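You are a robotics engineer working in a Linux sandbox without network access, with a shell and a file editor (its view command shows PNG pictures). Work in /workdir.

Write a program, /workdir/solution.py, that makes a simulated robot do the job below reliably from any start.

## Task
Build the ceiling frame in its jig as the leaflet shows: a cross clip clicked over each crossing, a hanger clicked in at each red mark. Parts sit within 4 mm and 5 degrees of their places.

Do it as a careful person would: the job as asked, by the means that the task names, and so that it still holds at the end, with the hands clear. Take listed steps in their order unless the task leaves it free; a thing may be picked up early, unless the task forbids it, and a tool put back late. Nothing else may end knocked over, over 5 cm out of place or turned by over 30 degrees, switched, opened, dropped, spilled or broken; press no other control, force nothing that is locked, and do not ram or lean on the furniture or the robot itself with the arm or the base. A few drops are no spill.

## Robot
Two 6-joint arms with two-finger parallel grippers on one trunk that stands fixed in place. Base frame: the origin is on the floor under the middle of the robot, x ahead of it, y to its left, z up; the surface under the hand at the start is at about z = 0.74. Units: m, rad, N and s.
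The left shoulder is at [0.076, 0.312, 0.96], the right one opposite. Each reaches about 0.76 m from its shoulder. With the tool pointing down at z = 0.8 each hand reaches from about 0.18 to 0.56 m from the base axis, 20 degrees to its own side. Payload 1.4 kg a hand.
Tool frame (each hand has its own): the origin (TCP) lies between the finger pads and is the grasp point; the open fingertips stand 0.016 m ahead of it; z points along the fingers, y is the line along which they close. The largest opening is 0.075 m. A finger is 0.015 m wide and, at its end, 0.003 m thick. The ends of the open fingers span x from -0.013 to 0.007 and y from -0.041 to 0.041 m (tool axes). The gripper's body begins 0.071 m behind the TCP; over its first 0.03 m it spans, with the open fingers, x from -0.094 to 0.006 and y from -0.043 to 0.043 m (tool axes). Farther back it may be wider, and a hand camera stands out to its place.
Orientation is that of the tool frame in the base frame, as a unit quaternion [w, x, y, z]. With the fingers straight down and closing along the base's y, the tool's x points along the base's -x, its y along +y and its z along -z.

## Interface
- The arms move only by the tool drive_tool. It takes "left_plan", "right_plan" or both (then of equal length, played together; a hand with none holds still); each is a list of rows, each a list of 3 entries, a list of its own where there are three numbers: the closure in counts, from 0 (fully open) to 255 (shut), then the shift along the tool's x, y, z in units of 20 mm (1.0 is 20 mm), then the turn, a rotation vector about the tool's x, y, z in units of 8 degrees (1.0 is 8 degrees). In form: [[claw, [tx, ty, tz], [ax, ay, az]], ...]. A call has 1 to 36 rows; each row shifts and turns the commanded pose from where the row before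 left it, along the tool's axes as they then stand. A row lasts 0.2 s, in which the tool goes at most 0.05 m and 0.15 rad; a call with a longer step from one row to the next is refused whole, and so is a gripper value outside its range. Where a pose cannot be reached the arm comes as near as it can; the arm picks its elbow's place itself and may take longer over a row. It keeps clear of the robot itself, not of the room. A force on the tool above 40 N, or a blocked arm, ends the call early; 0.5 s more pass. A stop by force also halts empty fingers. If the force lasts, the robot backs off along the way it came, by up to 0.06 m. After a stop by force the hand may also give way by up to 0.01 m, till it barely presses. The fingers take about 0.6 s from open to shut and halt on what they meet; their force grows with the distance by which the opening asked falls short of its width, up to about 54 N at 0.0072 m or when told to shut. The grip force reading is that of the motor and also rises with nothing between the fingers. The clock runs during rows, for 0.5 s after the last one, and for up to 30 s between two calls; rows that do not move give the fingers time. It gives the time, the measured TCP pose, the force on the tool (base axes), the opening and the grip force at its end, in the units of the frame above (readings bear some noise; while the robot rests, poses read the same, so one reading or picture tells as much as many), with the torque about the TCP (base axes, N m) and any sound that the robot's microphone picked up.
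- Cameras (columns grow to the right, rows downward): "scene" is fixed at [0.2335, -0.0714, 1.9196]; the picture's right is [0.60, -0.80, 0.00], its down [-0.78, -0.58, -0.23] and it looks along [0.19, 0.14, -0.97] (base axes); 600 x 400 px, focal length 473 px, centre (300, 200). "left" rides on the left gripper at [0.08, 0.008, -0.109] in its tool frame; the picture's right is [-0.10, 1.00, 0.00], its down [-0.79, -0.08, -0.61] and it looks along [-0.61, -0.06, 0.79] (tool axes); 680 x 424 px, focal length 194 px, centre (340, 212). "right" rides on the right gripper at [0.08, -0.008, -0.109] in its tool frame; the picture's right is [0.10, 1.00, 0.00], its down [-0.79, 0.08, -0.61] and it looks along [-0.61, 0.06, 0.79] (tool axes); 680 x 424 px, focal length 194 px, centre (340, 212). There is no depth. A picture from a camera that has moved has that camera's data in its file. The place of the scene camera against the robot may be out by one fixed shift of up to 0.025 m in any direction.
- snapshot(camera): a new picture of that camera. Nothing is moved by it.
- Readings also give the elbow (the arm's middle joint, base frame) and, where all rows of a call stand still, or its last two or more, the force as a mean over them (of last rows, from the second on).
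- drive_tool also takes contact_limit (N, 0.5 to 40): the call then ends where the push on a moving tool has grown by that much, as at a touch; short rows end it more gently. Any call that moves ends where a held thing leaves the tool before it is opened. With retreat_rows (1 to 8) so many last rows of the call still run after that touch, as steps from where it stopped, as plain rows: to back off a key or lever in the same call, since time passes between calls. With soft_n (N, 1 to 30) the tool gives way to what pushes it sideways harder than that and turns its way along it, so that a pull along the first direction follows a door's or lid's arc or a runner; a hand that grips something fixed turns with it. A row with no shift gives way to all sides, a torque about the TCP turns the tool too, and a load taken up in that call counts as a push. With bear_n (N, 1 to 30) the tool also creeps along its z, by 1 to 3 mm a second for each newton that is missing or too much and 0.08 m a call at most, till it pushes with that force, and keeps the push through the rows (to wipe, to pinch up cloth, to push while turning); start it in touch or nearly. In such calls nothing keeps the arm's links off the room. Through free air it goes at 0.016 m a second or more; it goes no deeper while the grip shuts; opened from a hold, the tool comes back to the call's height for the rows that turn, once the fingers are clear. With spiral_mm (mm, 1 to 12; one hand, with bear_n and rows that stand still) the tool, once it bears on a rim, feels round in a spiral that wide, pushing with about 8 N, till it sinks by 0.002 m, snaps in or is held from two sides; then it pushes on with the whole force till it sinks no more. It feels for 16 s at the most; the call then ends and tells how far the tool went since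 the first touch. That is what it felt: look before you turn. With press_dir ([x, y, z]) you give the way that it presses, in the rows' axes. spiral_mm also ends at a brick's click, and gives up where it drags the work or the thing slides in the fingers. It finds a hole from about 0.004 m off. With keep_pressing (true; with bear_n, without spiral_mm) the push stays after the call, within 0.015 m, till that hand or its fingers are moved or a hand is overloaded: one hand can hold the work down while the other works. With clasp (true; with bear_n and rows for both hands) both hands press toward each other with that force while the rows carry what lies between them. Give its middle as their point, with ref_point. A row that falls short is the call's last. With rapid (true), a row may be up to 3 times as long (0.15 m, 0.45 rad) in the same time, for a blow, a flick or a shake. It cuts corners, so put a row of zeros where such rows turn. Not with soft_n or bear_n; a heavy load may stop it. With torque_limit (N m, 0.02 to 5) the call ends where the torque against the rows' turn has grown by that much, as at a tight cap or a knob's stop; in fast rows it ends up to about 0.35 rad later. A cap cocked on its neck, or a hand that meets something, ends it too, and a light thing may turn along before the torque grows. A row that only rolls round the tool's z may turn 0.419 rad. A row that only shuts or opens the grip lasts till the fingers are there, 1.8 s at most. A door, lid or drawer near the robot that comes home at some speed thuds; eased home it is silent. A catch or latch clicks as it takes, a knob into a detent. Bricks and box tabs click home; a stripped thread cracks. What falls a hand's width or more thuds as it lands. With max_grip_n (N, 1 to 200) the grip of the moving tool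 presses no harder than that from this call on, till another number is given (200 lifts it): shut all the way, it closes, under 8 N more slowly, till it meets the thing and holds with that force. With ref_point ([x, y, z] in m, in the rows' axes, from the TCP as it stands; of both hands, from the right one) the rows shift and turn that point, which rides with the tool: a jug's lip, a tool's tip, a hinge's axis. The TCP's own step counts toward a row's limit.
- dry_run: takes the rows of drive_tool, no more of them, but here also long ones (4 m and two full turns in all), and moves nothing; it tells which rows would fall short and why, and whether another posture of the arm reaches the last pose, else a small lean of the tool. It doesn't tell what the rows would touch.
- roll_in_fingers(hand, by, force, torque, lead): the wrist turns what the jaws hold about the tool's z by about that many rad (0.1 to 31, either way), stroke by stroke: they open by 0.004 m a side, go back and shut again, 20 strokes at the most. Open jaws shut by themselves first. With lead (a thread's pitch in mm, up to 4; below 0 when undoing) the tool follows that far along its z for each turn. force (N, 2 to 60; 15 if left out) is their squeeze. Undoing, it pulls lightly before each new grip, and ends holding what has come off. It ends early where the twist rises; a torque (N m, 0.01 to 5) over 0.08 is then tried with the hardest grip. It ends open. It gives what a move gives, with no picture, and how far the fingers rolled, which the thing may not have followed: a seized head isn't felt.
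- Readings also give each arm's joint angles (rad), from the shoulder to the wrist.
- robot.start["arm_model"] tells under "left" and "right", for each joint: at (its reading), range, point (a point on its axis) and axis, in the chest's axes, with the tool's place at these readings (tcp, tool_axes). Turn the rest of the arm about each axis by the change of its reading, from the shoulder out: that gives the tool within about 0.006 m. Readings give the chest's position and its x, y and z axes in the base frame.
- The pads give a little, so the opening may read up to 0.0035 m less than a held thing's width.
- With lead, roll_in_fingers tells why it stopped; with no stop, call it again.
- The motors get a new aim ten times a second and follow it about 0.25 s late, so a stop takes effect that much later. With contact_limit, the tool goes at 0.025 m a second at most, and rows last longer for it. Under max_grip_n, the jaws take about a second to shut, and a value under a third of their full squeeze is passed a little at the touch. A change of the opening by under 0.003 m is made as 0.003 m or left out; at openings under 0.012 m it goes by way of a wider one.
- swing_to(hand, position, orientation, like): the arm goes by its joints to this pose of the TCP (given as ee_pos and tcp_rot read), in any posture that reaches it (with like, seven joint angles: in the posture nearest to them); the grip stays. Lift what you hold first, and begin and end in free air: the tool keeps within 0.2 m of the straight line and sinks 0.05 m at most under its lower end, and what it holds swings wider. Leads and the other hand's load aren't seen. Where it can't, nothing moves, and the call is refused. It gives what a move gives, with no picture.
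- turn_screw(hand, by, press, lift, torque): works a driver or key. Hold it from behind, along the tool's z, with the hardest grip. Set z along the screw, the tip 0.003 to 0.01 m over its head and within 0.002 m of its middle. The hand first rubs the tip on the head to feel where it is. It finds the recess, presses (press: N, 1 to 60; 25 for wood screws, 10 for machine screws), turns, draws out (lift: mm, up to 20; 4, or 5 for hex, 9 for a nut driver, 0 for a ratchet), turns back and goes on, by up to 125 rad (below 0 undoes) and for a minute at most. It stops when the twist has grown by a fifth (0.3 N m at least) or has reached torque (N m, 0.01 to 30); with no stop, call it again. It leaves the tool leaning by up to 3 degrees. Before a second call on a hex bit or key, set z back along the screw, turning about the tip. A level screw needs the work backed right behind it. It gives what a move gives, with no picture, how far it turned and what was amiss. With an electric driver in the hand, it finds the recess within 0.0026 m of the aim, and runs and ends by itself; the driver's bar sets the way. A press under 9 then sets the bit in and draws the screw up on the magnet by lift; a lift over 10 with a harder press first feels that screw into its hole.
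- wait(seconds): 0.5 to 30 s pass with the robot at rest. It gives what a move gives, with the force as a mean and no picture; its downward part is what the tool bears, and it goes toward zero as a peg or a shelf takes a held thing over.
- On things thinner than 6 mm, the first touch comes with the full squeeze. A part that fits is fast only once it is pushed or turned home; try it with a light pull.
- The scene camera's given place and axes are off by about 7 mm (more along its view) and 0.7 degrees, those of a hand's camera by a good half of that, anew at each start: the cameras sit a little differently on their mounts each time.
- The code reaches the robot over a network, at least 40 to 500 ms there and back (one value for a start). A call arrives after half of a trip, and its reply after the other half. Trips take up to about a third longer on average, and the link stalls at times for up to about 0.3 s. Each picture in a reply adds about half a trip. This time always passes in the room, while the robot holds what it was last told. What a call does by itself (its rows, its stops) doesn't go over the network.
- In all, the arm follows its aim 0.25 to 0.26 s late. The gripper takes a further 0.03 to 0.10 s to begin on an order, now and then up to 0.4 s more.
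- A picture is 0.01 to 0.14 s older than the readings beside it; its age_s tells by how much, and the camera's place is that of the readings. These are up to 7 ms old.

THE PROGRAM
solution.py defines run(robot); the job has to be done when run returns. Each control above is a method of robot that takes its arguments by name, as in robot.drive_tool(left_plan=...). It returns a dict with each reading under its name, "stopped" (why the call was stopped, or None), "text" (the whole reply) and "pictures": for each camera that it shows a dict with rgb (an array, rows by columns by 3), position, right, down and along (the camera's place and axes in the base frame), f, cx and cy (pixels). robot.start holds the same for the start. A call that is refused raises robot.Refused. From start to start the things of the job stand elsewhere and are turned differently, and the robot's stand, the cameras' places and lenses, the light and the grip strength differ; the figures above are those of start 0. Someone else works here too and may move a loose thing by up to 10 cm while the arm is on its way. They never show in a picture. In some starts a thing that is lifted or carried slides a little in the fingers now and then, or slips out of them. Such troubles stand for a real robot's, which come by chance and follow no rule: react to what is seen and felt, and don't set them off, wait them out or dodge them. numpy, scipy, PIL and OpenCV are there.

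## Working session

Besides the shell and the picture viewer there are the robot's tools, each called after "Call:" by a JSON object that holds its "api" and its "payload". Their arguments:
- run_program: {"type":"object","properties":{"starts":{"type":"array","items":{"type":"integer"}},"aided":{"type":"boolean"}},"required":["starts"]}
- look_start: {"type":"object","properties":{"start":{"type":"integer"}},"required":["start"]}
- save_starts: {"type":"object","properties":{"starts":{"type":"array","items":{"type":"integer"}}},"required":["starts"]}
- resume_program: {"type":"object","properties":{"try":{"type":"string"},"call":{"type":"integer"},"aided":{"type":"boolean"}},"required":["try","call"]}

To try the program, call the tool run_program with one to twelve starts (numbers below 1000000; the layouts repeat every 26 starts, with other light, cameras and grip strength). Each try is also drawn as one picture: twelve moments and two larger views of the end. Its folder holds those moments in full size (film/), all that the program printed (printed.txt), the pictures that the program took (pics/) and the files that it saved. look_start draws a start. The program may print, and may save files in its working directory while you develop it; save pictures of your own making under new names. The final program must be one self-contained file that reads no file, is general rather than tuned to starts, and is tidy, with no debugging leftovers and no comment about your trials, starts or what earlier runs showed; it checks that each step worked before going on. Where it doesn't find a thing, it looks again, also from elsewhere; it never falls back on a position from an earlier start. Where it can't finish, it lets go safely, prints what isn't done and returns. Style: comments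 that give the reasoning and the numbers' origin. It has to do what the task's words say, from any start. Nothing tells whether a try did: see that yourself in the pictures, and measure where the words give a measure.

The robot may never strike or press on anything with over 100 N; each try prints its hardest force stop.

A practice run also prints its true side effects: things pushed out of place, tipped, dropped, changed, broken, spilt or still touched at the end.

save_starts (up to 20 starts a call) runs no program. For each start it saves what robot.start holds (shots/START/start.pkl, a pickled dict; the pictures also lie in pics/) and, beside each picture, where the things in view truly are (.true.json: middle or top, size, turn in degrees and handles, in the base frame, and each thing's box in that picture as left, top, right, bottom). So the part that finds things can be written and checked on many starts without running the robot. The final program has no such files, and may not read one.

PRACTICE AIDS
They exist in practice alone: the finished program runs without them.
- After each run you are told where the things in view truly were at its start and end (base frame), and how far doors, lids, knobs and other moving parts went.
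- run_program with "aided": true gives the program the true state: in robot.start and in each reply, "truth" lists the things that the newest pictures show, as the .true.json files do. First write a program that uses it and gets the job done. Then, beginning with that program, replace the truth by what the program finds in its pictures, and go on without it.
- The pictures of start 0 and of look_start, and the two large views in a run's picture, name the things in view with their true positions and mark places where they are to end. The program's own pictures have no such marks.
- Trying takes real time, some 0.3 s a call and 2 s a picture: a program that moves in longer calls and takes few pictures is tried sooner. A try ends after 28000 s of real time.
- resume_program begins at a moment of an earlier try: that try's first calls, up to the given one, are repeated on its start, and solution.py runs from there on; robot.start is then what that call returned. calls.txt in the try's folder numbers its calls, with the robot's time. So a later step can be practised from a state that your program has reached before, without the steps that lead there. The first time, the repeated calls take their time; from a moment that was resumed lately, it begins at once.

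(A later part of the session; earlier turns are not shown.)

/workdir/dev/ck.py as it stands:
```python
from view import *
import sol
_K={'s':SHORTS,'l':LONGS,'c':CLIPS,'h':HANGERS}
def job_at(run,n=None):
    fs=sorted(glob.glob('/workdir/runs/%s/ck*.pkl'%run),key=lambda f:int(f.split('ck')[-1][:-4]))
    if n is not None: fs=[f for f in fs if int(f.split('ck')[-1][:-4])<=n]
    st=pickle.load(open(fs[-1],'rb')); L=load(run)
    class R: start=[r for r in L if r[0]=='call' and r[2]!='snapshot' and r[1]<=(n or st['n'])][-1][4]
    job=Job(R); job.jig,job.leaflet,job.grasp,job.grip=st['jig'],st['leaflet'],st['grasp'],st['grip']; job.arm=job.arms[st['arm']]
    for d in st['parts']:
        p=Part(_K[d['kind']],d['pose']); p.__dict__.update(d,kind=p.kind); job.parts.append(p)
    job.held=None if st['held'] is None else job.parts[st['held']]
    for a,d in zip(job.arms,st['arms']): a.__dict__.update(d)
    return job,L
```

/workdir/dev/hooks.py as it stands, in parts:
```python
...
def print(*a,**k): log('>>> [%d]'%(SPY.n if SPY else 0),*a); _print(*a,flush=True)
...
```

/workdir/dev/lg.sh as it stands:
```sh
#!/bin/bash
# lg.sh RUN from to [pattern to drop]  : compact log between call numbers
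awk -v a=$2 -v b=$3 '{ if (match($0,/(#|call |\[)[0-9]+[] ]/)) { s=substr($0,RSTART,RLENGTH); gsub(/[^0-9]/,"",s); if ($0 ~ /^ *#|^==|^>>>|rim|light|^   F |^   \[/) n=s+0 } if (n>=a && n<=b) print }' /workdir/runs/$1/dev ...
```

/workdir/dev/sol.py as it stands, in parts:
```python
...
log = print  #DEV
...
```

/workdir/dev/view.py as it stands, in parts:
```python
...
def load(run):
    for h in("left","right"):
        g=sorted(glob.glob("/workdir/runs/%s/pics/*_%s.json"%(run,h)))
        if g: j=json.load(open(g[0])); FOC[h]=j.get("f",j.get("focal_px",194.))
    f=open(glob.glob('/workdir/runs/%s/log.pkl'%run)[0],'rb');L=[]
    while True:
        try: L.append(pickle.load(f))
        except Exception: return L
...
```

View /workdir/runs/017_start11/film.png

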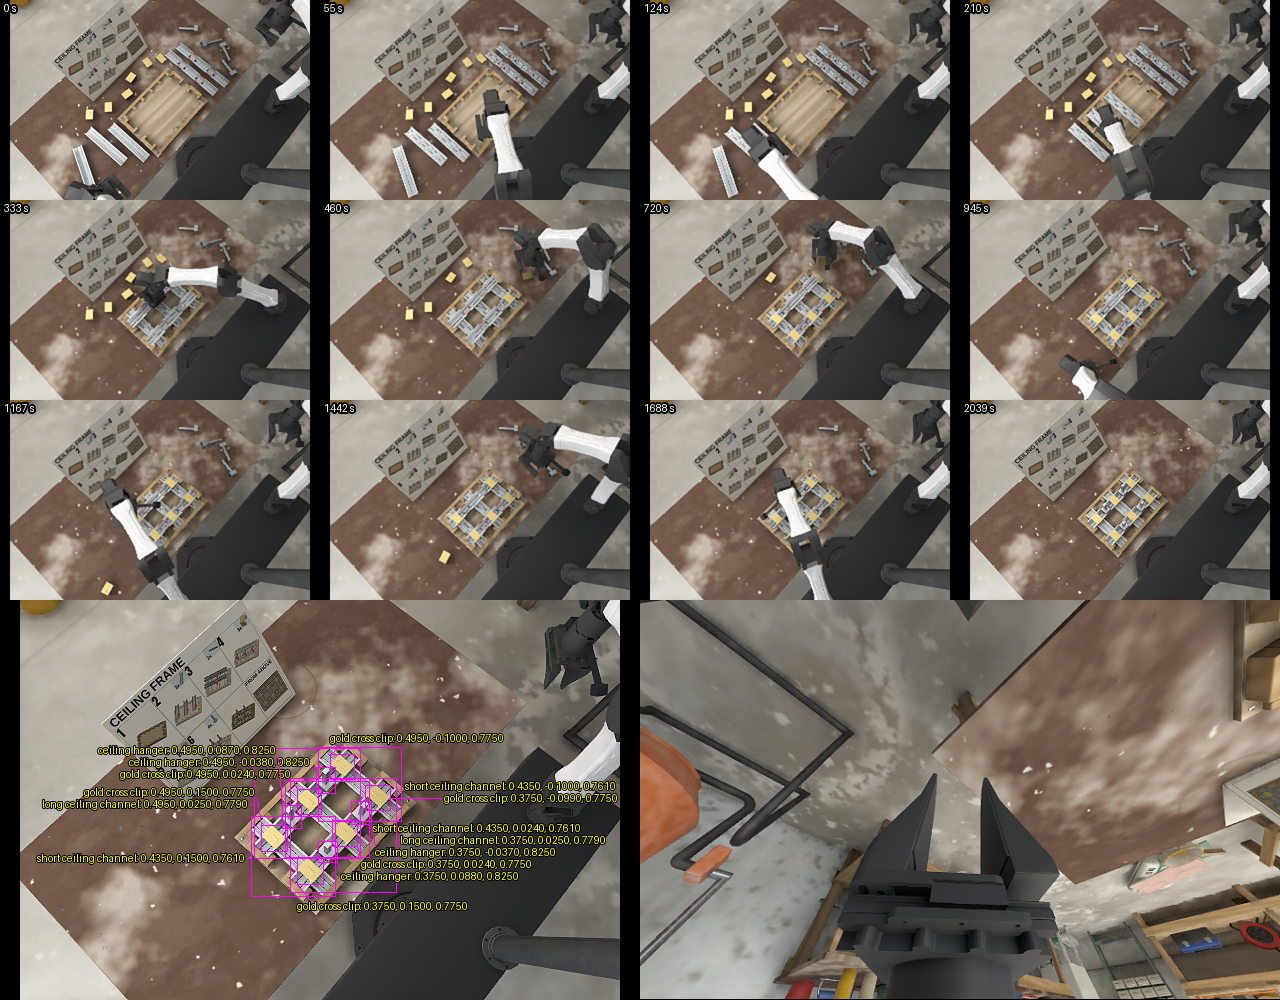

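```bash
cd /workdir && dev/lg.sh 017_start11 365 505
```

```text
 #366 fit clip sc 0.82 seen 0.61 odd 1.1 [0.4 2.3 1.4] [3.8 -0.5 0.5]
 #366 fit clip sc 0.82 seen 0.61 odd 0.5 [0.7 2.4 1.4] [3.9 -0.5 0.]
 #372 part clip sc 0.72 seen 0.70 odd 3.5 [4. 5.9 2.5] [0.9 -0.2 -3.]
== call 372 t 798 : stepped, seated 10/15
picking clip left [0.325, 0.459, 0.755] lean 8 [0. 0. 21.] 52
 #375 part clip sc 0.85 seen 0.65 odd 2.2 [-0.4 -0.9 1.4] [0.2 -0.4 0.8]
 #377 part clip sc 0.85 seen 0.66 odd 1.7 [0.7 -0.5 0.3] [0.3 -0.4 0.3]
 #381 fit clip sc 0.88 seen 0.67 odd 1.2 [1.6 -0. -0.2] [0.5 -1.5 0.6]
 #381 fit clip sc 0.88 seen 0.67 odd 0.7 [1.6 0. -0.2] [0.7 -1.5 0.7]
picked 0.0511 [-0.2 -2. -0.1 -1.6 -0.7 -0.6]
== call 381 t 814 : stepped, seated 10/15
to seat [60. 0. 20.] up 1.0 lean 6
 #383 fit clip sc 0.81 seen 0.67 odd 0.5 [0. 0.5 -0.3] [1.2 -0.2 0.5]
 #383 fit clip sc 0.82 seen 0.67 odd 0.5 [0. 0.4 -0.4] [1.2 -0.2 0.7]
 #383 part long  sc 0.75 seen 0.39 odd 0.8 [0. 0.7 0.2] [0.1 0.6 0.1]
 #383 part short  sc 0.83 seen 0.36 odd 1.3 [0.6 1. -0.7] [-0.3 -0.9 0.1]
 aim [-7.2 0.5 3.7 1.2 -0.4 0.3] worst 7.3 4.2 seat [-0.1 0.9]
 #385 fit clip sc 0.80 seen 0.67 odd 0.5 [0.1 0. 0.2] [-0.3 -0.3 0.2]
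 #385 fit clip sc 0.80 seen 0.67 odd 0.3 [0.2 0.1 0.2] [-0.4 -0.4 0.4]
 #385 part long  sc 0.75 seen 0.42 odd 0.6 [-0.4 0.1 0.6] [-0.1 -0.4 -0.]
 #385 part short  sc 0.83 seen 0.35 odd 0.8 [-0.4 0.5 0.4] [0.8 -0.4 -0.]
 aim [-2.9 2.2 -4.2 0.3 -0.3 0.3] worst 3.8 4.4 seat [-0.4 1.2]
 #387 fit clip sc 0.82 seen 0.67 odd 0.4 [0.1 0.4 0.2] [0.3 -0.2 -0.1]
 #387 fit clip sc 0.81 seen 0.67 odd 0.1 [0.1 0.5 0.2] [0.4 -0.2 -0.1]
 #387 part long  sc 0.72 seen 0.41 odd 0.5 [0.3 0.2 -0.4] [0.1 0.6 -0.]
 #387 part short  sc 0.78 seen 0.38 odd 0.4 [0.2 0.3 -0.2] [-0. 0.2 -0.]
 aim [1.1 -0. 3.6 -0.3 -0.4 -0.3] worst 1.2 3.8 seat [-0.2 1.5]
== call 387 t 827 : aimed, seated 10/15
 [388] stopped in row 7 (left hand): the force on the tool passed its limit at 54 N (the readings are from after the stop); the commanded pose is now the measured one
>>> [388] Trouble: stopped in row 7 (left hand): the force on the tool passed its limit at 54 N (the readings are from after the stop); the commanded pose is now the meas
 [390] stopped in row 4 (left hand): the force on the tool passed its limit at 40 N (the readings are from after the stop); the commanded pose is now the measured one
>>> [390] Trouble: stopped in row 4 (left hand): the force on the tool passed its limit at 40 N (the readings are from after the stop); the commanded pose is now the meas
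to stopover [10. 277. 0.] up 1.0 lean 7
 #394 fit clip sc 0.74 seen 0.65 odd 0.5 [0. -0.6 0.1] [-0.5 -0.5 -0.2]
 #394 fit clip sc 0.74 seen 0.65 odd 0.3 [0. -0.6 0.1] [-0.5 -0.5 -0.3]
 #400 part clip sc 0.78 seen 0.66 odd 1.7 [-1.6 -0.7 0.4] [-0.4 -0.3 -0.4]
== call 400 t 852 : stepped, seated 10/15
picking clip left [0.45, 0.314, 0.755] lean 7 [0. 0. 21.] 52
 #403 part clip sc 0.78 seen 0.61 odd 2.5 [-0.3 -0.6 1.2] [0.7 0.1 -1.2]
 #405 part clip sc 0.83 seen 0.66 odd 2.4 [0.3 -0.2 0.8] [0.6 0.3 0.2]
 #409 fit clip sc 0.89 seen 0.66 odd 1.1 [-0.1 0.7 -0.2] [1.5 0.9 0.6]
 #409 fit clip sc 0.90 seen 0.66 odd 0.7 [-0.2 0.6 -0.1] [1.5 1. 0.7]
picked 0.0511 [0.3 0.1 -0.5 1.9 0.7 -0.6]
== call 409 t 870 : stepped, seated 10/15
to seat [60. 0. 20.] up 1.0 lean 6
 #411 fit clip sc 0.83 seen 0.67 odd 0.6 [0.1 0.7 0.1] [1. 0. 0.7]
 #411 fit clip sc 0.83 seen 0.67 odd 0.5 [0.1 0.6 0.1] [0.9 0. 0.8]
 #411 part long  sc 0.73 seen 0.40 odd 1.4 [0.6 -1.3 -0.2] [0. 0.2 -0.1]
 #411 part short  sc 0.79 seen 0.37 odd 0.7 [0.2 -0.6 -0.3] [-0.6 0.4 -0.]
 aim [-5. 3.2 2.5 1.1 0. 0.6] worst 6.2 2.8 seat [0.4 1.]
 #413 fit clip sc 0.82 seen 0.67 odd 0.2 [0. 0. -0.1] [0.2 -0.1 0.1]
 #413 fit clip sc 0.82 seen 0.67 odd 0.1 [0.1 0.1 -0.1] [0.2 -0.1 0.2]
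 #413 part long  sc 0.75 seen 0.41 odd 0.5 [-0.2 0.2 0.5] [0. -0.6 -0.]
 #413 part short  sc 0.80 seen 0.35 odd 0.7 [-0.1 0.4 0.2] [0.3 -0.1 -0.2]
 aim [-2.2 1.6 -1.9 0.6 -0.1 0.] worst 2.7 2.1 seat [0.3 1.1]
 #416 fit clip sc 0.82 seen 0.67 odd 0.2 [-0. 0. 0.1] [-0.2 0. -0.]
 #416 fit clip sc 0.83 seen 0.67 odd 0.0 [-0. -0. 0.1] [-0.3 0. -0.]
 #416 part long  sc 0.74 seen 0.42 odd 0.1 [0. -0. 0.1] [-0. -0. 0.]
 #416 part short  sc 0.81 seen 0.36 odd 0.1 [0. -0. 0.1] [0.1 0. 0.]
 aim [-0.6 2.2 -0.4 0.2 0.1 0.1] worst 2.3 0.5 seat [0.3 1.1]
 #418 fit clip sc 0.81 seen 0.67 odd 0.5 [-0.2 -0.3 -0.3] [0.1 0.2 0.2]
 #418 fit clip sc 0.82 seen 0.67 odd 0.2 [-0.2 -0.3 -0.3] [0.1 0.2 0.2]
 #418 part long  sc 0.73 seen 0.41 odd 0.3 [-0.2 -0. 0.3] [-0. -0.2 0.]
 #418 part short  sc 0.79 seen 0.36 odd 0.3 [-0.2 -0.1 0.1] [-0.1 -0.2 0.]
 aim [-1.5 0.4 -2.9 0.1 0.4 0.2] worst 1.6 3.0 seat [0.2 1.1]
== call 418 t 890 : aimed, seated 10/15
 rim 28 [419] [3.2 2.2 13.] [0.4 -0.1 -0.1] F [-1.3 1.5 -1.3] M [-0. -0.02 0.01] 0.0511
 rim 10 [420] [3.2 -1. 10.7] [-0.9 -0.5 -0.] F [-2.7 1.7 4.5] M [0.03 0.12 -0.01] 0.0511
 light [421] [3.5 -1.1 10.6] [-0.9 -0.7 0.1] F [2.2 -1.8 7.4] M [0.04 0.21 0.01] 0.0511
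 #422 fit clip sc 0.81 seen 0.67 odd 0.6 [0.3 0.4 0.1] [0.5 -0.5 -0.2]
 #422 fit clip sc 0.82 seen 0.67 odd 0.4 [0.4 0.5 0.1] [0.9 -0.6 -0.2]
 seen [8.9 -1.8 14.8 -0.6 -1.4 0.] 9.1 15.6
 #425 fit clip sc 0.81 seen 0.67 odd 0.2 [0. -0. 0.3] [-0.3 -0. 0.1]
 #425 fit clip sc 0.81 seen 0.67 odd 0.1 [-0. -0. 0.3] [-0.4 0. 0.1]
 #425 part long  sc 0.74 seen 0.40 odd 1.6 [-0.8 1.4 -0.2] [0.1 0.1 -0.1]
 #425 part short  sc 0.80 seen 0.36 odd 0.5 [-0.2 0.3 0.2] [-0.1 -0.2 0.1]
 aim [-1.8 -1.2 -0.3 -0.4 0. 0.1] worst 2.2 0.4 seat [-0.6 1.5]
 #427 fit clip sc 0.81 seen 0.67 odd 0.5 [-0.2 -0.1 -0.2] [0.1 0.3 0.1]
 #427 fit clip sc 0.81 seen 0.67 odd 0.3 [-0.3 -0.2 -0.3] [0.1 0.4 0.1]
 #427 part long  sc 0.75 seen 0.43 odd 0.5 [-0.3 -0.1 0.6] [-0.1 -0.2 0.]
 #427 part short  sc 0.81 seen 0.36 odd 0.4 [-0.3 -0.1 0.2] [0.2 -0.2 0.]
 aim [-2.2 0.5 -3.2 0.3 0.3 -0.1] worst 2.3 3.5 seat [-0.9 1.4]
 #430 fit clip sc 0.82 seen 0.67 odd 0.4 [0.2 0.2 0.1] [-0.1 -0.3 -0.2]
 #430 fit clip sc 0.82 seen 0.67 odd 0.3 [0.2 0.2 0.1] [-0.1 -0.3 -0.2]
 #430 part long  sc 0.72 seen 0.41 odd 0.7 [0.3 0.2 -0.8] [0. 0.6 -0.1]
 #430 part short  sc 0.75 seen 0.40 odd 0.4 [0.2 0.3 -0.2] [-0.2 0.1 0.]
 aim [1.5 -1.4 1.1 -0.6 -0.4 -0.2] worst 2.1 1.5 seat [-0.7 1.8]
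 #433 fit clip sc 0.83 seen 0.67 odd 0.6 [-0.2 -0.3 0.] [-0.4 0.4 0.3]
 #433 fit clip sc 0.83 seen 0.67 odd 0.3 [-0.2 -0.3 0.] [-0.4 0.4 0.3]
 #433 part long  sc 0.75 seen 0.41 odd 0.4 [0.2 -0.1 0.] [-0. -0.4 0.1]
 #433 part short  sc 0.80 seen 0.35 odd 0.5 [0.3 -0.4 -0.3] [0. 0.3 -0.]
 aim [-1.3 0.6 -0.8 -0.1 0.4 0.2] worst 1.5 1.0 seat [-0.4 1.4]
== call 433 t 924 : aimed, seated 10/15
 [434] stopped in row 16 (left hand): the force on the tool passed its limit at 40 N (the readings are from after the stop); the commanded pose is now the measured one
>>> [434] Trouble: stopped in row 16 (left hand): the force on the tool passed its limit at 40 N (the readings are from after the stop); the commanded pose is now the mea
to stopover [-89. 307. 0.] up 1.0 lean 7
 #438 fit clip sc 0.94 seen 0.67 odd 0.8 [-0.3 -0.1 0.6] [0.2 0.3 -0.7]
 #438 fit clip sc 0.94 seen 0.67 odd 0.5 [-0.3 -0.1 0.6] [0.3 0.3 -0.7]
 #444 part clip sc 0.87 seen 0.65 odd 1.8 [-1.4 -1.8 0.4] [0.5 0.1 -0.1]
== call 444 t 949 : stepped, seated 10/15
picking clip left [0.352, 0.345, 0.755] lean 8 [0. 0. 21.] 52
 #447 part clip sc 0.89 seen 0.65 odd 1.5 [0.6 -0.6 -0.5] [0.4 -0. 0.3]
 #449 part clip sc 0.88 seen 0.66 odd 1.9 [-0.3 0.5 -0.9] [0.5 0. 0.1]
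 #454 fit clip sc 0.93 seen 0.67 odd 1.0 [0.6 1.3 -0.6] [1. -0.1 0.6]
 #454 fit clip sc 0.93 seen 0.67 odd 0.5 [0.6 1.4 -0.6] [1.1 -0.1 0.7]
picked 0.0511 [0.2 1.1 -0.8 0.8 0.3 -0.6]
== call 454 t 964 : stepped, seated 10/15
to seat [60. 0. 20.] up 1.0 lean 7
 #456 fit clip sc 0.82 seen 0.67 odd 0.4 [0. 0.5 -0.5] [0.9 -0.1 0.3]
 #456 fit clip sc 0.82 seen 0.67 odd 0.3 [0. 0.5 -0.5] [0.8 -0.1 0.4]
 #456 part long  sc 0.75 seen 0.38 odd 0.9 [0.7 -0.5 -0.2] [-0. -0.3 0.1]
 #456 part short  sc 0.81 seen 0.35 odd 1.0 [-0.5 -0.7 -0.2] [-0.4 0.2 -0.2]
 aim [-7.5 0.3 2.3 1. -0.5 0.1] worst 7.6 2.9 seat [0.4 0.6]
 #458 fit clip sc 0.81 seen 0.67 odd 0.4 [0.1 0. 0.3] [-0.4 -0.3 -0.1]
 #458 fit clip sc 0.82 seen 0.67 odd 0.2 [0.1 0. 0.3] [-0.4 -0.4 -0.]
 #458 part long  sc 0.76 seen 0.42 odd 0.2 [0.1 0.1 0.2] [-0. 0.3 -0.]
 #458 part short  sc 0.80 seen 0.34 odd 0.4 [-0.1 0.2 0.2] [0.5 -0.2 0.1]
 aim [-0.2 2.6 0.6 -0.3 -0. -0.1] worst 2.7 0.7 seat [0.4 0.8]
 #461 fit clip sc 0.81 seen 0.67 odd 0.5 [0.1 0.4 -0.] [0.8 -0.2 0.1]
 #461 fit clip sc 0.81 seen 0.67 odd 0.2 [0.1 0.5 0.] [0.9 -0.3 0.2]
 #461 part long  sc 0.71 seen 0.38 odd 0.5 [-0.3 0.2 -0.1] [0.2 0.6 -0.1]
 #461 part short  sc 0.83 seen 0.35 odd 0.4 [0.2 -0. -0.2] [-0.5 0.2 -0.1]
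 aim [0. -1.7 5.4 0.6 -0.8 0.] worst 1.7 5.9 seat [0. 0.7]
 #464 fit clip sc 0.81 seen 0.67 odd 0.5 [-0.1 -0.5 -0.] [-0.8 0.1 -0.1]
 #464 fit clip sc 0.83 seen 0.67 odd 0.2 [-0.1 -0.5 -0.] [-1. 0.1 -0.2]
 #464 part long  sc 0.75 seen 0.39 odd 0.5 [0.2 0. 0.1] [-0.1 -0.7 0.1]
 #464 part short  sc 0.80 seen 0.35 odd 0.2 [-0.1 0.1 0.2] [0.3 -0.1 0.]
 aim [-1.5 -0.3 -1.4 -0.4 0.2 0.] worst 1.5 1.7 seat [0.3 0.8]
== call 464 t 986 : aimed, seated 10/15
 rim 28 [465] [5.2 -0. 17.3] [-0. -0.6 -0.5] F [-4.3 2.7 -0.2] M [-0.01 -0.08 0.] 0.0511
 rim 10 [466] [4.8 -1.6 13.2] [-1.2 -0.9 -0.1] F [-2.4 0.4 3.4] M [0.04 0.07 0.03] 0.0511
 light [467] [4.7 -1.8 12.3] [-1.2 -0.9 -0.1] F [-1.9 2.7 5.5] M [0.08 0.12 0.01] 0.0511
 #468 fit clip sc 0.82 seen 0.67 odd 0.5 [0.1 0.2 -0.2] [0.9 -0.1 0.3]
 #468 fit clip sc 0.82 seen 0.67 odd 0.4 [0.1 0.2 -0.2] [0.9 -0.2 0.6]
 seen [7.7 -0.5 15. -0.3 -1.2 0.4] 7.8 15.6
 #471 fit clip sc 0.82 seen 0.67 odd 0.2 [0.1 0.5 0.5] [-0. -0.2 -0.]
 #471 fit clip sc 0.82 seen 0.67 odd 0.2 [0.2 0.6 0.5] [0. -0.3 0.1]
 #471 part long  sc 0.72 seen 0.40 odd 1.3 [-1.1 0.6 0.3] [-0. 0.1 -0.1]
 #471 part short  sc 0.80 seen 0.36 odd 0.2 [-0.2 0.1 0.] [-0. -0.1 0.]
 aim [0.7 -2.3 3.4 -0.4 -0.5 -0.4] worst 2.6 3.7 seat [-0.8 0.9]
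 #474 fit clip sc 0.82 seen 0.67 odd 0.8 [-0.2 -0.7 -0.3] [-0.7 0.5 0.3]
 #474 fit clip sc 0.82 seen 0.67 odd 0.4 [-0.2 -0.9 -0.4] [-0.9 0.7 0.3]
 #474 part long  sc 0.74 seen 0.41 odd 0.3 [0.2 -0.2 -0.2] [-0.2 -0.1 0.]
 #474 part short  sc 0.80 seen 0.34 odd 0.3 [-0.1 0.1 0.1] [0.3 -0. 0.1]
 aim [-1.7 1.1 -4.8 -0.6 1. 0.3] worst 2.2 5.5 seat [-0.7 1.]
 #477 fit clip sc 0.82 seen 0.67 odd 0.2 [-0.1 -0.1 -0.1] [-0.2 0.1 -0.1]
 #477 fit clip sc 0.82 seen 0.67 odd 0.1 [-0.1 -0.1 -0.1] [-0.3 0.1 -0.1]
 #477 part long  sc 0.74 seen 0.41 odd 0.2 [-0.1 0. 0.2] [0.1 -0.2 -0.]
 #477 part short  sc 0.78 seen 0.35 odd 0.2 [-0.1 0. 0.2] [0. -0.2 0.]
 aim [-1.5 0.7 -3.7 -0.1 0.4 -0.4] worst 1.8 3.9 seat [-0.8 1.1]
== call 477 t 1016 : aimed, seated 10/15
 [478] stopped in row 7 (left hand): the force on the tool passed its limit at 40 N (the readings are from after the stop); the commanded pose is now the measured one
>>> [478] Trouble: stopped in row 7 (left hand): the force on the tool passed its limit at 40 N (the readings are from after the stop); the commanded pose is now the meas
 [479] stopped in row 1 (left hand): the force on the tool passed its limit at 40 N (the readings are from after the stop); the commanded pose is now the measured one
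>>> [479] Trouble: stopped in row 1 (left hand): the force on the tool passed its limit at 40 N (the readings are from after the stop); the commanded pose is now the meas
 [481] stopped in row 5 (left hand): the force on the tool passed its limit at 40 N (the readings are from after the stop); the commanded pose is now the measured one
>>> [481] Trouble: stopped in row 5 (left hand): the force on the tool passed its limit at 40 N (the readings are from after the stop); the commanded pose is now the meas
 [483] stopped in row 6 (left hand): the force on the tool passed its limit at 40 N (the readings are from after the stop); the commanded pose is now the measured one
>>> [483] Trouble: stopped in row 6 (left hand): the force on the tool passed its limit at 40 N (the readings are from after the stop); the commanded pose is now the meas
 [485] stopped in row 6 (left hand): the force on the tool passed its limit at 40 N (the readings are from after the stop); the commanded pose is now the measured one
>>> [485] Trouble: stopped in row 6 (left hand): the force on the tool passed its limit at 40 N (the readings are from after the stop); the commanded pose is now the meas
 [487] stopped in row 6 (left hand): the force on the tool passed its limit at 40 N (the readings are from after the stop); the commanded pose is now the measured one
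>>> [487] Trouble: stopped in row 6 (left hand): the force on the tool passed its limit at 40 N (the readings are from after the stop); the commanded pose is now the meas
 [489] stopped in row 5 (left hand): the force on the tool passed its limit at 40 N (the readings are from after the stop); the commanded pose is now the measured one
>>> [489] Trouble: stopped in row 5 (left hand): the force on the tool passed its limit at 40 N (the readings are from after the stop); the commanded pose is now the meas
 [491] stopped in row 4 (left hand): the force on the tool passed its limit at 40 N (the readings are from after the stop); the commanded pose is now the measured one
>>> [491] Trouble: stopped in row 4 (left hand): the force on the tool passed its limit at 40 N (the readings are from after the stop); the commanded pose is now the meas
to stopover [-115. 396. 0.] up 1.0 lean 7
 #495 fit clip sc 0.93 seen 0.67 odd 1.5 [-0.6 0.6 1.] [1.1 0.8 -1.]
 #495 fit clip sc 0.93 seen 0.67 odd 1.0 [-0.6 0.6 1.] [1.1 0.8 -1.1]
>>> [496] Trouble: the hand does not get to its place
to stopover [76. 479. 0.] up 1.0 lean 7
 #500 fit clip sc 0.89 seen 0.66 odd 0.6 [-0.3 0.8 -0.5] [0.9 0.6 0.1]
 #500 fit clip sc 0.90 seen 0.66 odd 0.4 [-0.3 0.9 -0.6] [0.9 0.7 0.1]
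>>> [501] Trouble: the hand does not get to its place
to stopover [-61. 448. 0.] up 1.0 lean 6
 #505 fit clip sc 0.93 seen 0.67 odd 0.6 [-0.9 -0.3 0.6] [-0.5 1.4 0.3]
 #505 fit clip sc 0.93 seen 0.67 odd 0.3 [-1. -0.3 0.7] [-0.5 1.5 0.3]
```

```bash
cd /workdir/dev && cat t_oor.py; cat > t_calls.py <<'EOF'
import sys,pickle,numpy as np
np.set_printoptions(precision=3,suppress=True,linewidth=200)
from sol import *
run,h,a,b=sys.argv[1],sys.argv[2],int(sys.argv[3]),int(sys.argv[4])
f=open(f'/workdir/runs/{run}/log.pkl','rb')
while True:
    try: r=pickle.load(f)
    except EOFError: break
    if r[0]=='call' and a<=r[1]<=b and r[2]!='snapshot':
        o=r[4]; kw=r[3]; plan=kw.get(h+'_plan')
        d=np.array([x[1] for x in plan]).sum(0)*20 if plan else None
        print(r[1],'t %.1f'%o['t'],'rows',plan and len(plan),'sum',np.round(d,1) if plan else '', 'p',np.array(o[h+'_ee_pos']),'q',np.array(o[h+'_joint angles']),'F',np.array(o[h+'_force']),'M',np.array(o[h+'_torque']),(o['stopped'] or '')[:70])
EOF
export OMP_NUM_THREADS=1; python t_calls.py 017_start11 left 382 393;  python t_calls.py 017_start11 left 410 436; python t_calls.py 017_start11 left 475 502
```

```text
from ck import *
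for run in sys.argv[1:]:
    L=load(run); prev=None
    for r in L:
        if r[0]=='call' and r[2]=='drive_tool':
            t=r[4]['text']
            if 'out of reach' in t or 'leant' in t or 'force on the tool passed' in t:
                hand='left' if 'left_plan' in r[3] else 'right'; st=r[4]; side=1 if hand=='left' else -1
                T=pose(st[hand+'_ee_pos'],q2R(st[hand+'_tcp_rot'])); q=unchain(pose((-.06,-.3*side,-.96))@T)
                B=hand_balls(T[None],st[hand+'_opening'])[0]; d=TRUNK.distance(carry(inv(pose((.06,0,.96))),B))-HAND_RADII
                msg=[l for l in t.split('\n') if 'out of reach' in l or 'leant' in l or 'passed' in l]
                print(run,r[1],hand[0],'rows',len(r[3][hand+'_plan']),T[:3,3].round(3),'q',q.round(2),'trunk %.0f ball %d'%(d.min()*1000,d.argmin()-len(d)),msg[0][-105:].replace('the arm would meet','').replace('as far as the arm can',''))
382 t 820.5 rows 22 sum [-499.4 -184.9   72.5] p [0.486 0.016 0.834] q [ 0.611  1.079  0.     0.757  1.175  1.428 -0.962] F [-5.3  3.6 -0.7] M [-0.02 -0.01  0.05] 
384 t 823.8 rows 6 sum [1.4 7.  3.5] p [0.494 0.016 0.83 ] q [ 0.597  1.115  0.     0.702  1.185  1.408 -0.979] F [ 4.6 -3.  -0.5] M [-0.01  0.01  0.03] 
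386 t 826.9 rows 6 sum [-2.5  2.6 -3.7] p [0.498 0.014 0.835] q [ 0.592  1.152  0.     0.609  1.241  1.396 -0.991] F [-0.4  1.2 -0.3] M [-0.02 -0.03  0.01] 
388 t 830.2 rows 30 sum [ 8.1 -5.  23.4] p [0.504 0.004 0.824] q [ 0.583  1.243  0.     0.473  1.25   1.372 -0.81 ] F [-13.7   7.9   5.7] M [-0.53 -1.03  0.2 ] stopped in row 7 (left hand): the force on the tool passed its limit a
389 t 831.2 rows 1 sum [0. 0. 0.] p [0.498 0.001 0.817] q [ 0.59   1.244  0.     0.497  1.25   1.344 -0.871] F [-12.3   5.9  -1.8] M [-0.2  -0.29 -0.06] 
390 t 832.8 rows 5 sum [ 14.5 -26.9  -6. ] p [ 0.497 -0.001  0.818] q [ 0.595  1.218  0.     0.546  1.222  1.34  -0.908] F [ 4.6 -3.6 -1.9] M [ 0.03  0.04 -0.01] stopped in row 4 (left hand): the force on the tool passed its limit a
391 t 833.9 rows 1 sum [0. 0. 0.] p [0.486 0.005 0.808] q [ 0.595  1.239  0.     0.545  1.262  1.333 -0.908] F [ 3.9 -2.5  0.4] M [0.06 0.03 0.01] 
392 t 835.8 rows 5 sum [ 20.6 -29.6  -5.3] p [ 0.516 -0.013  0.854] q [ 0.593  1.185  0.     0.478  1.211  1.34  -0.918] F [-25.5  14.3   8.2] M [-0.1  -0.78  0.02] 
393 t 842.2 rows 20 sum [282.1   8.  -55.7] p [0.515 0.263 0.784] q [ 0.059  0.651  0.     1.806  0.326  1.26  -1.307] F [-2.   0.   0.7] M [-0.01  0.02  0.02] 
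410 t 878.5 rows 33 sum [ -11.2 -189.1   -9. ] p [0.488 0.016 0.832] q [ 0.609  1.108  0.     0.707  1.203  1.429 -0.963] F [-5.1  3.5 -1.5] M [ 0.01 -0.04 -0.02] 
412 t 881.7 rows 6 sum [-1.9  4.6  2.6] p [0.494 0.014 0.829] q [ 0.604  1.136  0.     0.665  1.206  1.417 -0.979] F [-1.9  0.9 -1.4] M [0.   0.01 0.02] 
414 t 884.8 rows 6 sum [-1.3  1.9 -1.7] p [0.497 0.011 0.834] q [ 0.602  1.141  0.     0.632  1.22   1.408 -0.984] F [-3.5  2.6  0.7] M [ 0.   -0.05  0.03] 
415 t 886.9 rows 6 sum [ 2.7 -0.6  3.4] p [0.498 0.013 0.831] q [ 0.599  1.169  0.     0.593  1.244  1.412 -0.984] F [ 2.4 -1.3 -1.2] M [ 0.03 -0.01  0.  ] 
417 t 890.2 rows 6 sum [-2.1  0.1 -0.1] p [0.498 0.01  0.83 ] q [ 0.602  1.176  0.     0.581  1.246  1.408 -0.981] F [ 3.8 -3.3  0.2] M [0.05 0.02 0.  ] 
419 t 896.6 rows 23 sum [ 4.9 -4.7 19.7] p [0.503 0.012 0.81 ] q [ 0.599  1.189  0.     0.635  1.175  1.417 -0.991] F [-1.3  1.5 -1.3] M [ 0.   -0.02  0.01] 
420 t 901.9 rows 22 sum [ 4.4 -0.5 16.2] p [0.503 0.009 0.808] q [ 0.597  1.162  0.     0.696  1.122  1.405 -0.988] F [-2.7  1.7  4.5] M [ 0.02  0.12 -0.01] 
421 t 903.0 rows 1 sum [ 2.7 -2.2  7.3] p [0.503 0.009 0.808] q [ 0.599  1.157  0.     0.707  1.114  1.407 -0.986] F [ 2.2 -1.8  7.4] M [0.02 0.21 0.01] 
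423 t 908.0 rows 15 sum [-11.4   1.4 -41.4] p [0.497 0.014 0.825] q [ 0.595  1.154  0.     0.648  1.204  1.4   -0.981] F [ 5.5 -3.4 -0.9] M [0.03 0.05 0.02] 
424 t 910.0 rows 6 sum [-0.1 -0.4 -0.9] p [0.494 0.011 0.83 ] q [ 0.6    1.14   0.     0.654  1.21   1.398 -0.981] F [ 1.6 -1.1  0.3] M [0.03 0.04 0.03] 
426 t 913.3 rows 6 sum [ 1.2  1.3 -0.4] p [0.497 0.012 0.83 ] q [ 0.6    1.152  0.     0.627  1.223  1.403 -0.988] F [ 4.3 -2.7  0.5] M [0.02 0.   0.02] 
428 t 916.4 rows 6 sum [-0.8  1.8 -3.3] p [0.497 0.014 0.829] q [ 0.595  1.166  0.     0.606  1.241  1.403 -0.99 ] F [ 1.7 -1.5  0. ] M [0.03 0.02 0.05] 
429 t 918.5 rows 6 sum [-3.4  1.3 -4.1] p [0.498 0.012 0.832] q [ 0.597  1.145  0.     0.635  1.215  1.4   -0.988] F [-1.2  1.  -0.7] M [0.01 0.01 0.01] 
431 t 921.8 rows 6 sum [ 1.3 -2.   1.1] p [0.499 0.011 0.836] q [ 0.599  1.162  0.     0.581  1.25   1.405 -0.983] F [-4.4  3.6 -0.1] M [-0.03 -0.05  0.04] 
432 t 924.0 rows 6 sum [ 3.  -3.5  5.3] p [0.494 0.014 0.828] q [ 0.6    1.148  0.     0.644  1.222  1.41  -0.984] F [-5.5  3.2 -0.8] M [-0.03 -0.06 -0.01] 
434 t 929.2 rows 29 sum [ 6.7 -3.3 19.1] p [0.502 0.01  0.796] q [ 0.585  1.312  0.     0.445  1.278  1.367 -0.981] F [-21.1  13.3  -4.1] M [0.12 0.09 0.1 ] stopped in row 16 (left hand): the force on the tool passed its limit 
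435 t 930.2 rows 1 sum [0. 0. 0.] p [0.506 0.006 0.804] q [ 0.586  1.243  0.     0.552  1.201  1.365 -0.981] F [-26.4  17.1   2.4] M [-0.06 -0.15  0.08] 
436 t 932.8 rows 6 sum [  6.1 -17.7 -20.1] p [0.48  0.021 0.812] q [ 0.588  1.22   0.     0.567  1.318  1.363 -0.981] F [ 4.1 -3.2 -0.8] M [0.01 0.04 0.  ] 
475 t 1014.0 rows 6 sum [-2.4  0.8 -4.5] p [0.496 0.014 0.832] q [ 0.597  1.121  0.     0.684  1.19   1.403 -0.983] F [ 1.3 -0.7 -0.2] M [ 0.03  0.01 -0.02] 
476 t 1016.1 rows 6 sum [ 0.9 -1.9  1.8] p [0.494 0.014 0.827] q [ 0.597  1.121  0.     0.705  1.18   1.398 -0.993] F [ 0.8 -1.  -1.3] M [ 0.01 -0.02 -0.04] 
478 t 1019.2 rows 29 sum [ 6.5 -3.4 16.5] p [0.509 0.005 0.832] q [ 0.585  1.225  0.     0.476  1.267  1.368 -0.979] F [-9.4  4.4  2.5] M [-0.19 -0.43  0.1 ] stopped in row 7 (left hand): the force on the tool passed its limit a
479 t 1020.2 rows 1 sum [0. 0. 0.] p [0.495 0.006 0.81 ] q [ 0.592  1.264  0.     0.482  1.279  1.354 -0.927] F [-1.8  0.5 -0.5] M [-0.01 -0.02 -0.01] stopped in row 1 (left hand): the force on the tool passed its limit a
480 t 1021.3 rows 1 sum [0. 0. 0.] p [0.498 0.006 0.817] q [ 0.59   1.244  0.     0.497  1.272  1.354 -0.941] F [-0.9 -0.7 -1.2] M [-0.03 -0.01  0.01] 
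481 t 1023.0 rows 6 sum [ 12.7 -21.5 -18.9] p [ 0.499 -0.003  0.818] q [ 0.597  1.23   0.     0.518  1.232  1.339 -0.941] F [-3.5  2.4 -1. ] M [ 0.06 -0.04 -0.04] stopped in row 5 (left hand): the force on the tool passed its limit a
482 t 1024.0 rows 1 sum [0. 0. 0.] p [ 0.498 -0.002  0.815] q [ 0.597  1.255  0.     0.483  1.26   1.34  -0.941] F [ 3.9 -2.9  1.7] M [0.04 0.02 0.02] 
483 t 1026.2 rows 6 sum [ 15.4 -24.6  -9.5] p [ 0.498 -0.004  0.822] q [ 0.611  1.26   0.     0.445  1.283  1.374 -0.937] F [-19.   13.3   1.7] M [ 0.05 -0.28 -0.03] stopped in row 6 (left hand): the force on the tool passed its limit a
484 t 1027.3 rows 1 sum [0. 0. 0.] p [ 0.503 -0.007  0.824] q [ 0.609  1.243  0.     0.476  1.243  1.375 -0.937] F [ 3.1 -2.5 -0.3] M [0.03 0.02 0.03] 
485 t 1029.2 rows 6 sum [ 11.3 -18.4 -13.2] p [ 0.511 -0.01   0.838] q [ 0.613  1.206  0.     0.497  1.208  1.393 -0.935] F [ 1.4 -1.4 -0.1] M [ 0.06  0.   -0.01] stopped in row 6 (left hand): the force on the tool passed its limit a
486 t 1030.3 rows 1 sum [0. 0. 0.] p [ 0.509 -0.009  0.835] q [ 0.613  1.216  0.     0.487  1.223  1.391 -0.937] F [ 3.4 -2.3 -0.5] M [ 0.06 -0.01  0.04] 
487 t 1032.3 rows 6 sum [ 16.4 -25.1  -9.6] p [ 0.507 -0.008  0.837] q [ 0.614  1.201  0.     0.51   1.218  1.398 -0.935] F [ 2.4 -1.3 -0.3] M [ 0.06 -0.01  0.02] stopped in row 6 (left hand): the force on the tool passed its limit a
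488 t 1033.5 rows 1 sum [0. 0. 0.] p [ 0.506 -0.008  0.83 ] q [ 0.614  1.223  0.     0.49   1.229  1.398 -0.935] F [ 3.3 -2.8 -0.7] M [0.02 0.   0.02] 
489 t 1035.4 rows 5 sum [ 15.9 -23.7  -6. ] p [ 0.504 -0.007  0.835] q [ 0.618  1.215  0.     0.489  1.244  1.403 -0.932] F [-7.2  5.4  2.9] M [-0.11 -0.17 -0.01] stopped in row 5 (left hand): the force on the tool passed its limit a
490 t 1036.5 rows 1 sum [0. 0. 0.] p [ 0.501 -0.005  0.827] q [ 0.618  1.236  0.     0.476  1.257  1.403 -0.932] F [-1.8  2.6 -1.5] M [-0.01  0.01  0.01] 
491 t 1038.2 rows 6 sum [ 18.4 -25.4  -5.5] p [ 0.505 -0.009  0.831] q [ 0.62   1.208  0.     0.52   1.208  1.405 -0.93 ] F [ 3.6 -3.3  0.5] M [ 0.05  0.08 -0.04] stopped in row 4 (left hand): the force on the tool passed its limit a
492 t 1039.2 rows 1 sum [0. 0. 0.] p [ 0.504 -0.008  0.829] q [ 0.62   1.211  0.     0.517  1.216  1.405 -0.93 ] F [ 4.9 -3.4  0.1] M [ 0.07  0.02 -0.02] 
493 t 1041.2 rows 6 sum [ 15.3 -22.9 -11.3] p [ 0.507 -0.011  0.843] q [ 0.621  1.194  0.     0.501  1.223  1.405 -0.932] F [-20.5  13.2   1.2] M [-0.38 -0.53  0.01] 
494 t 1049.6 rows 30 sum [309.6 417.3 -42.2] p [0.357 0.411 0.776] q [-0.501  0.387  0.     2.283  0.218  1.487  0.801] F [-3.9 -1.7 26.6] M [0.48 0.76 0.09] 
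496 t 1053.4 rows 10 sum [ -8.3  40.4 -11.1] p [0.346 0.429 0.776] q [-0.545  0.37   0.     2.299  0.211  1.527  0.756] F [ 2.6 -2.5 17.5] M [0.28 0.33 0.02] 
497 t 1054.5 rows 1 sum [0. 0. 0.] p [0.345 0.429 0.776] q [-0.545  0.37   0.     2.299  0.211  1.529  0.756] F [ 1.2 -1.2 17.5] M [0.28 0.34 0.05] 
498 t 1056.4 rows 5 sum [ -7.3  -8.5 -39.4] p [0.314 0.425 0.79 ] q [-0.548  0.311  0.     2.286  0.398  1.599  0.752] F [ 0.5 -0.7 -0.8] M [-0.01 -0.03 -0.03] 
499 t 1061.5 rows 15 sum [ -91.1 -148.    45.4] p [0.485 0.52  0.774] q [-0.522  0.967  0.     1.216  0.871  1.689  1.21 ] F [-4.4 -3.2  7. ] M [ 0.13 -0.12  0.03] 
501 t 1064.6 rows 7 sum [  9.3 -24.3  -9.9] p [0.505 0.514 0.775] q [-0.515  0.988  0.     1.178  0.843  1.62   1.201] F [1.8 0.4 7.6] M [0.07 0.28 0.03] 
502 t 1065.7 rows 1 sum [0. 0. 0.] p [0.505 0.514 0.775] q [-0.515  0.988  0.     1.178  0.845  1.62   1.201] F [ 0.7 -0.1  5.9] M [ 0.07  0.26 -0.02] 
```

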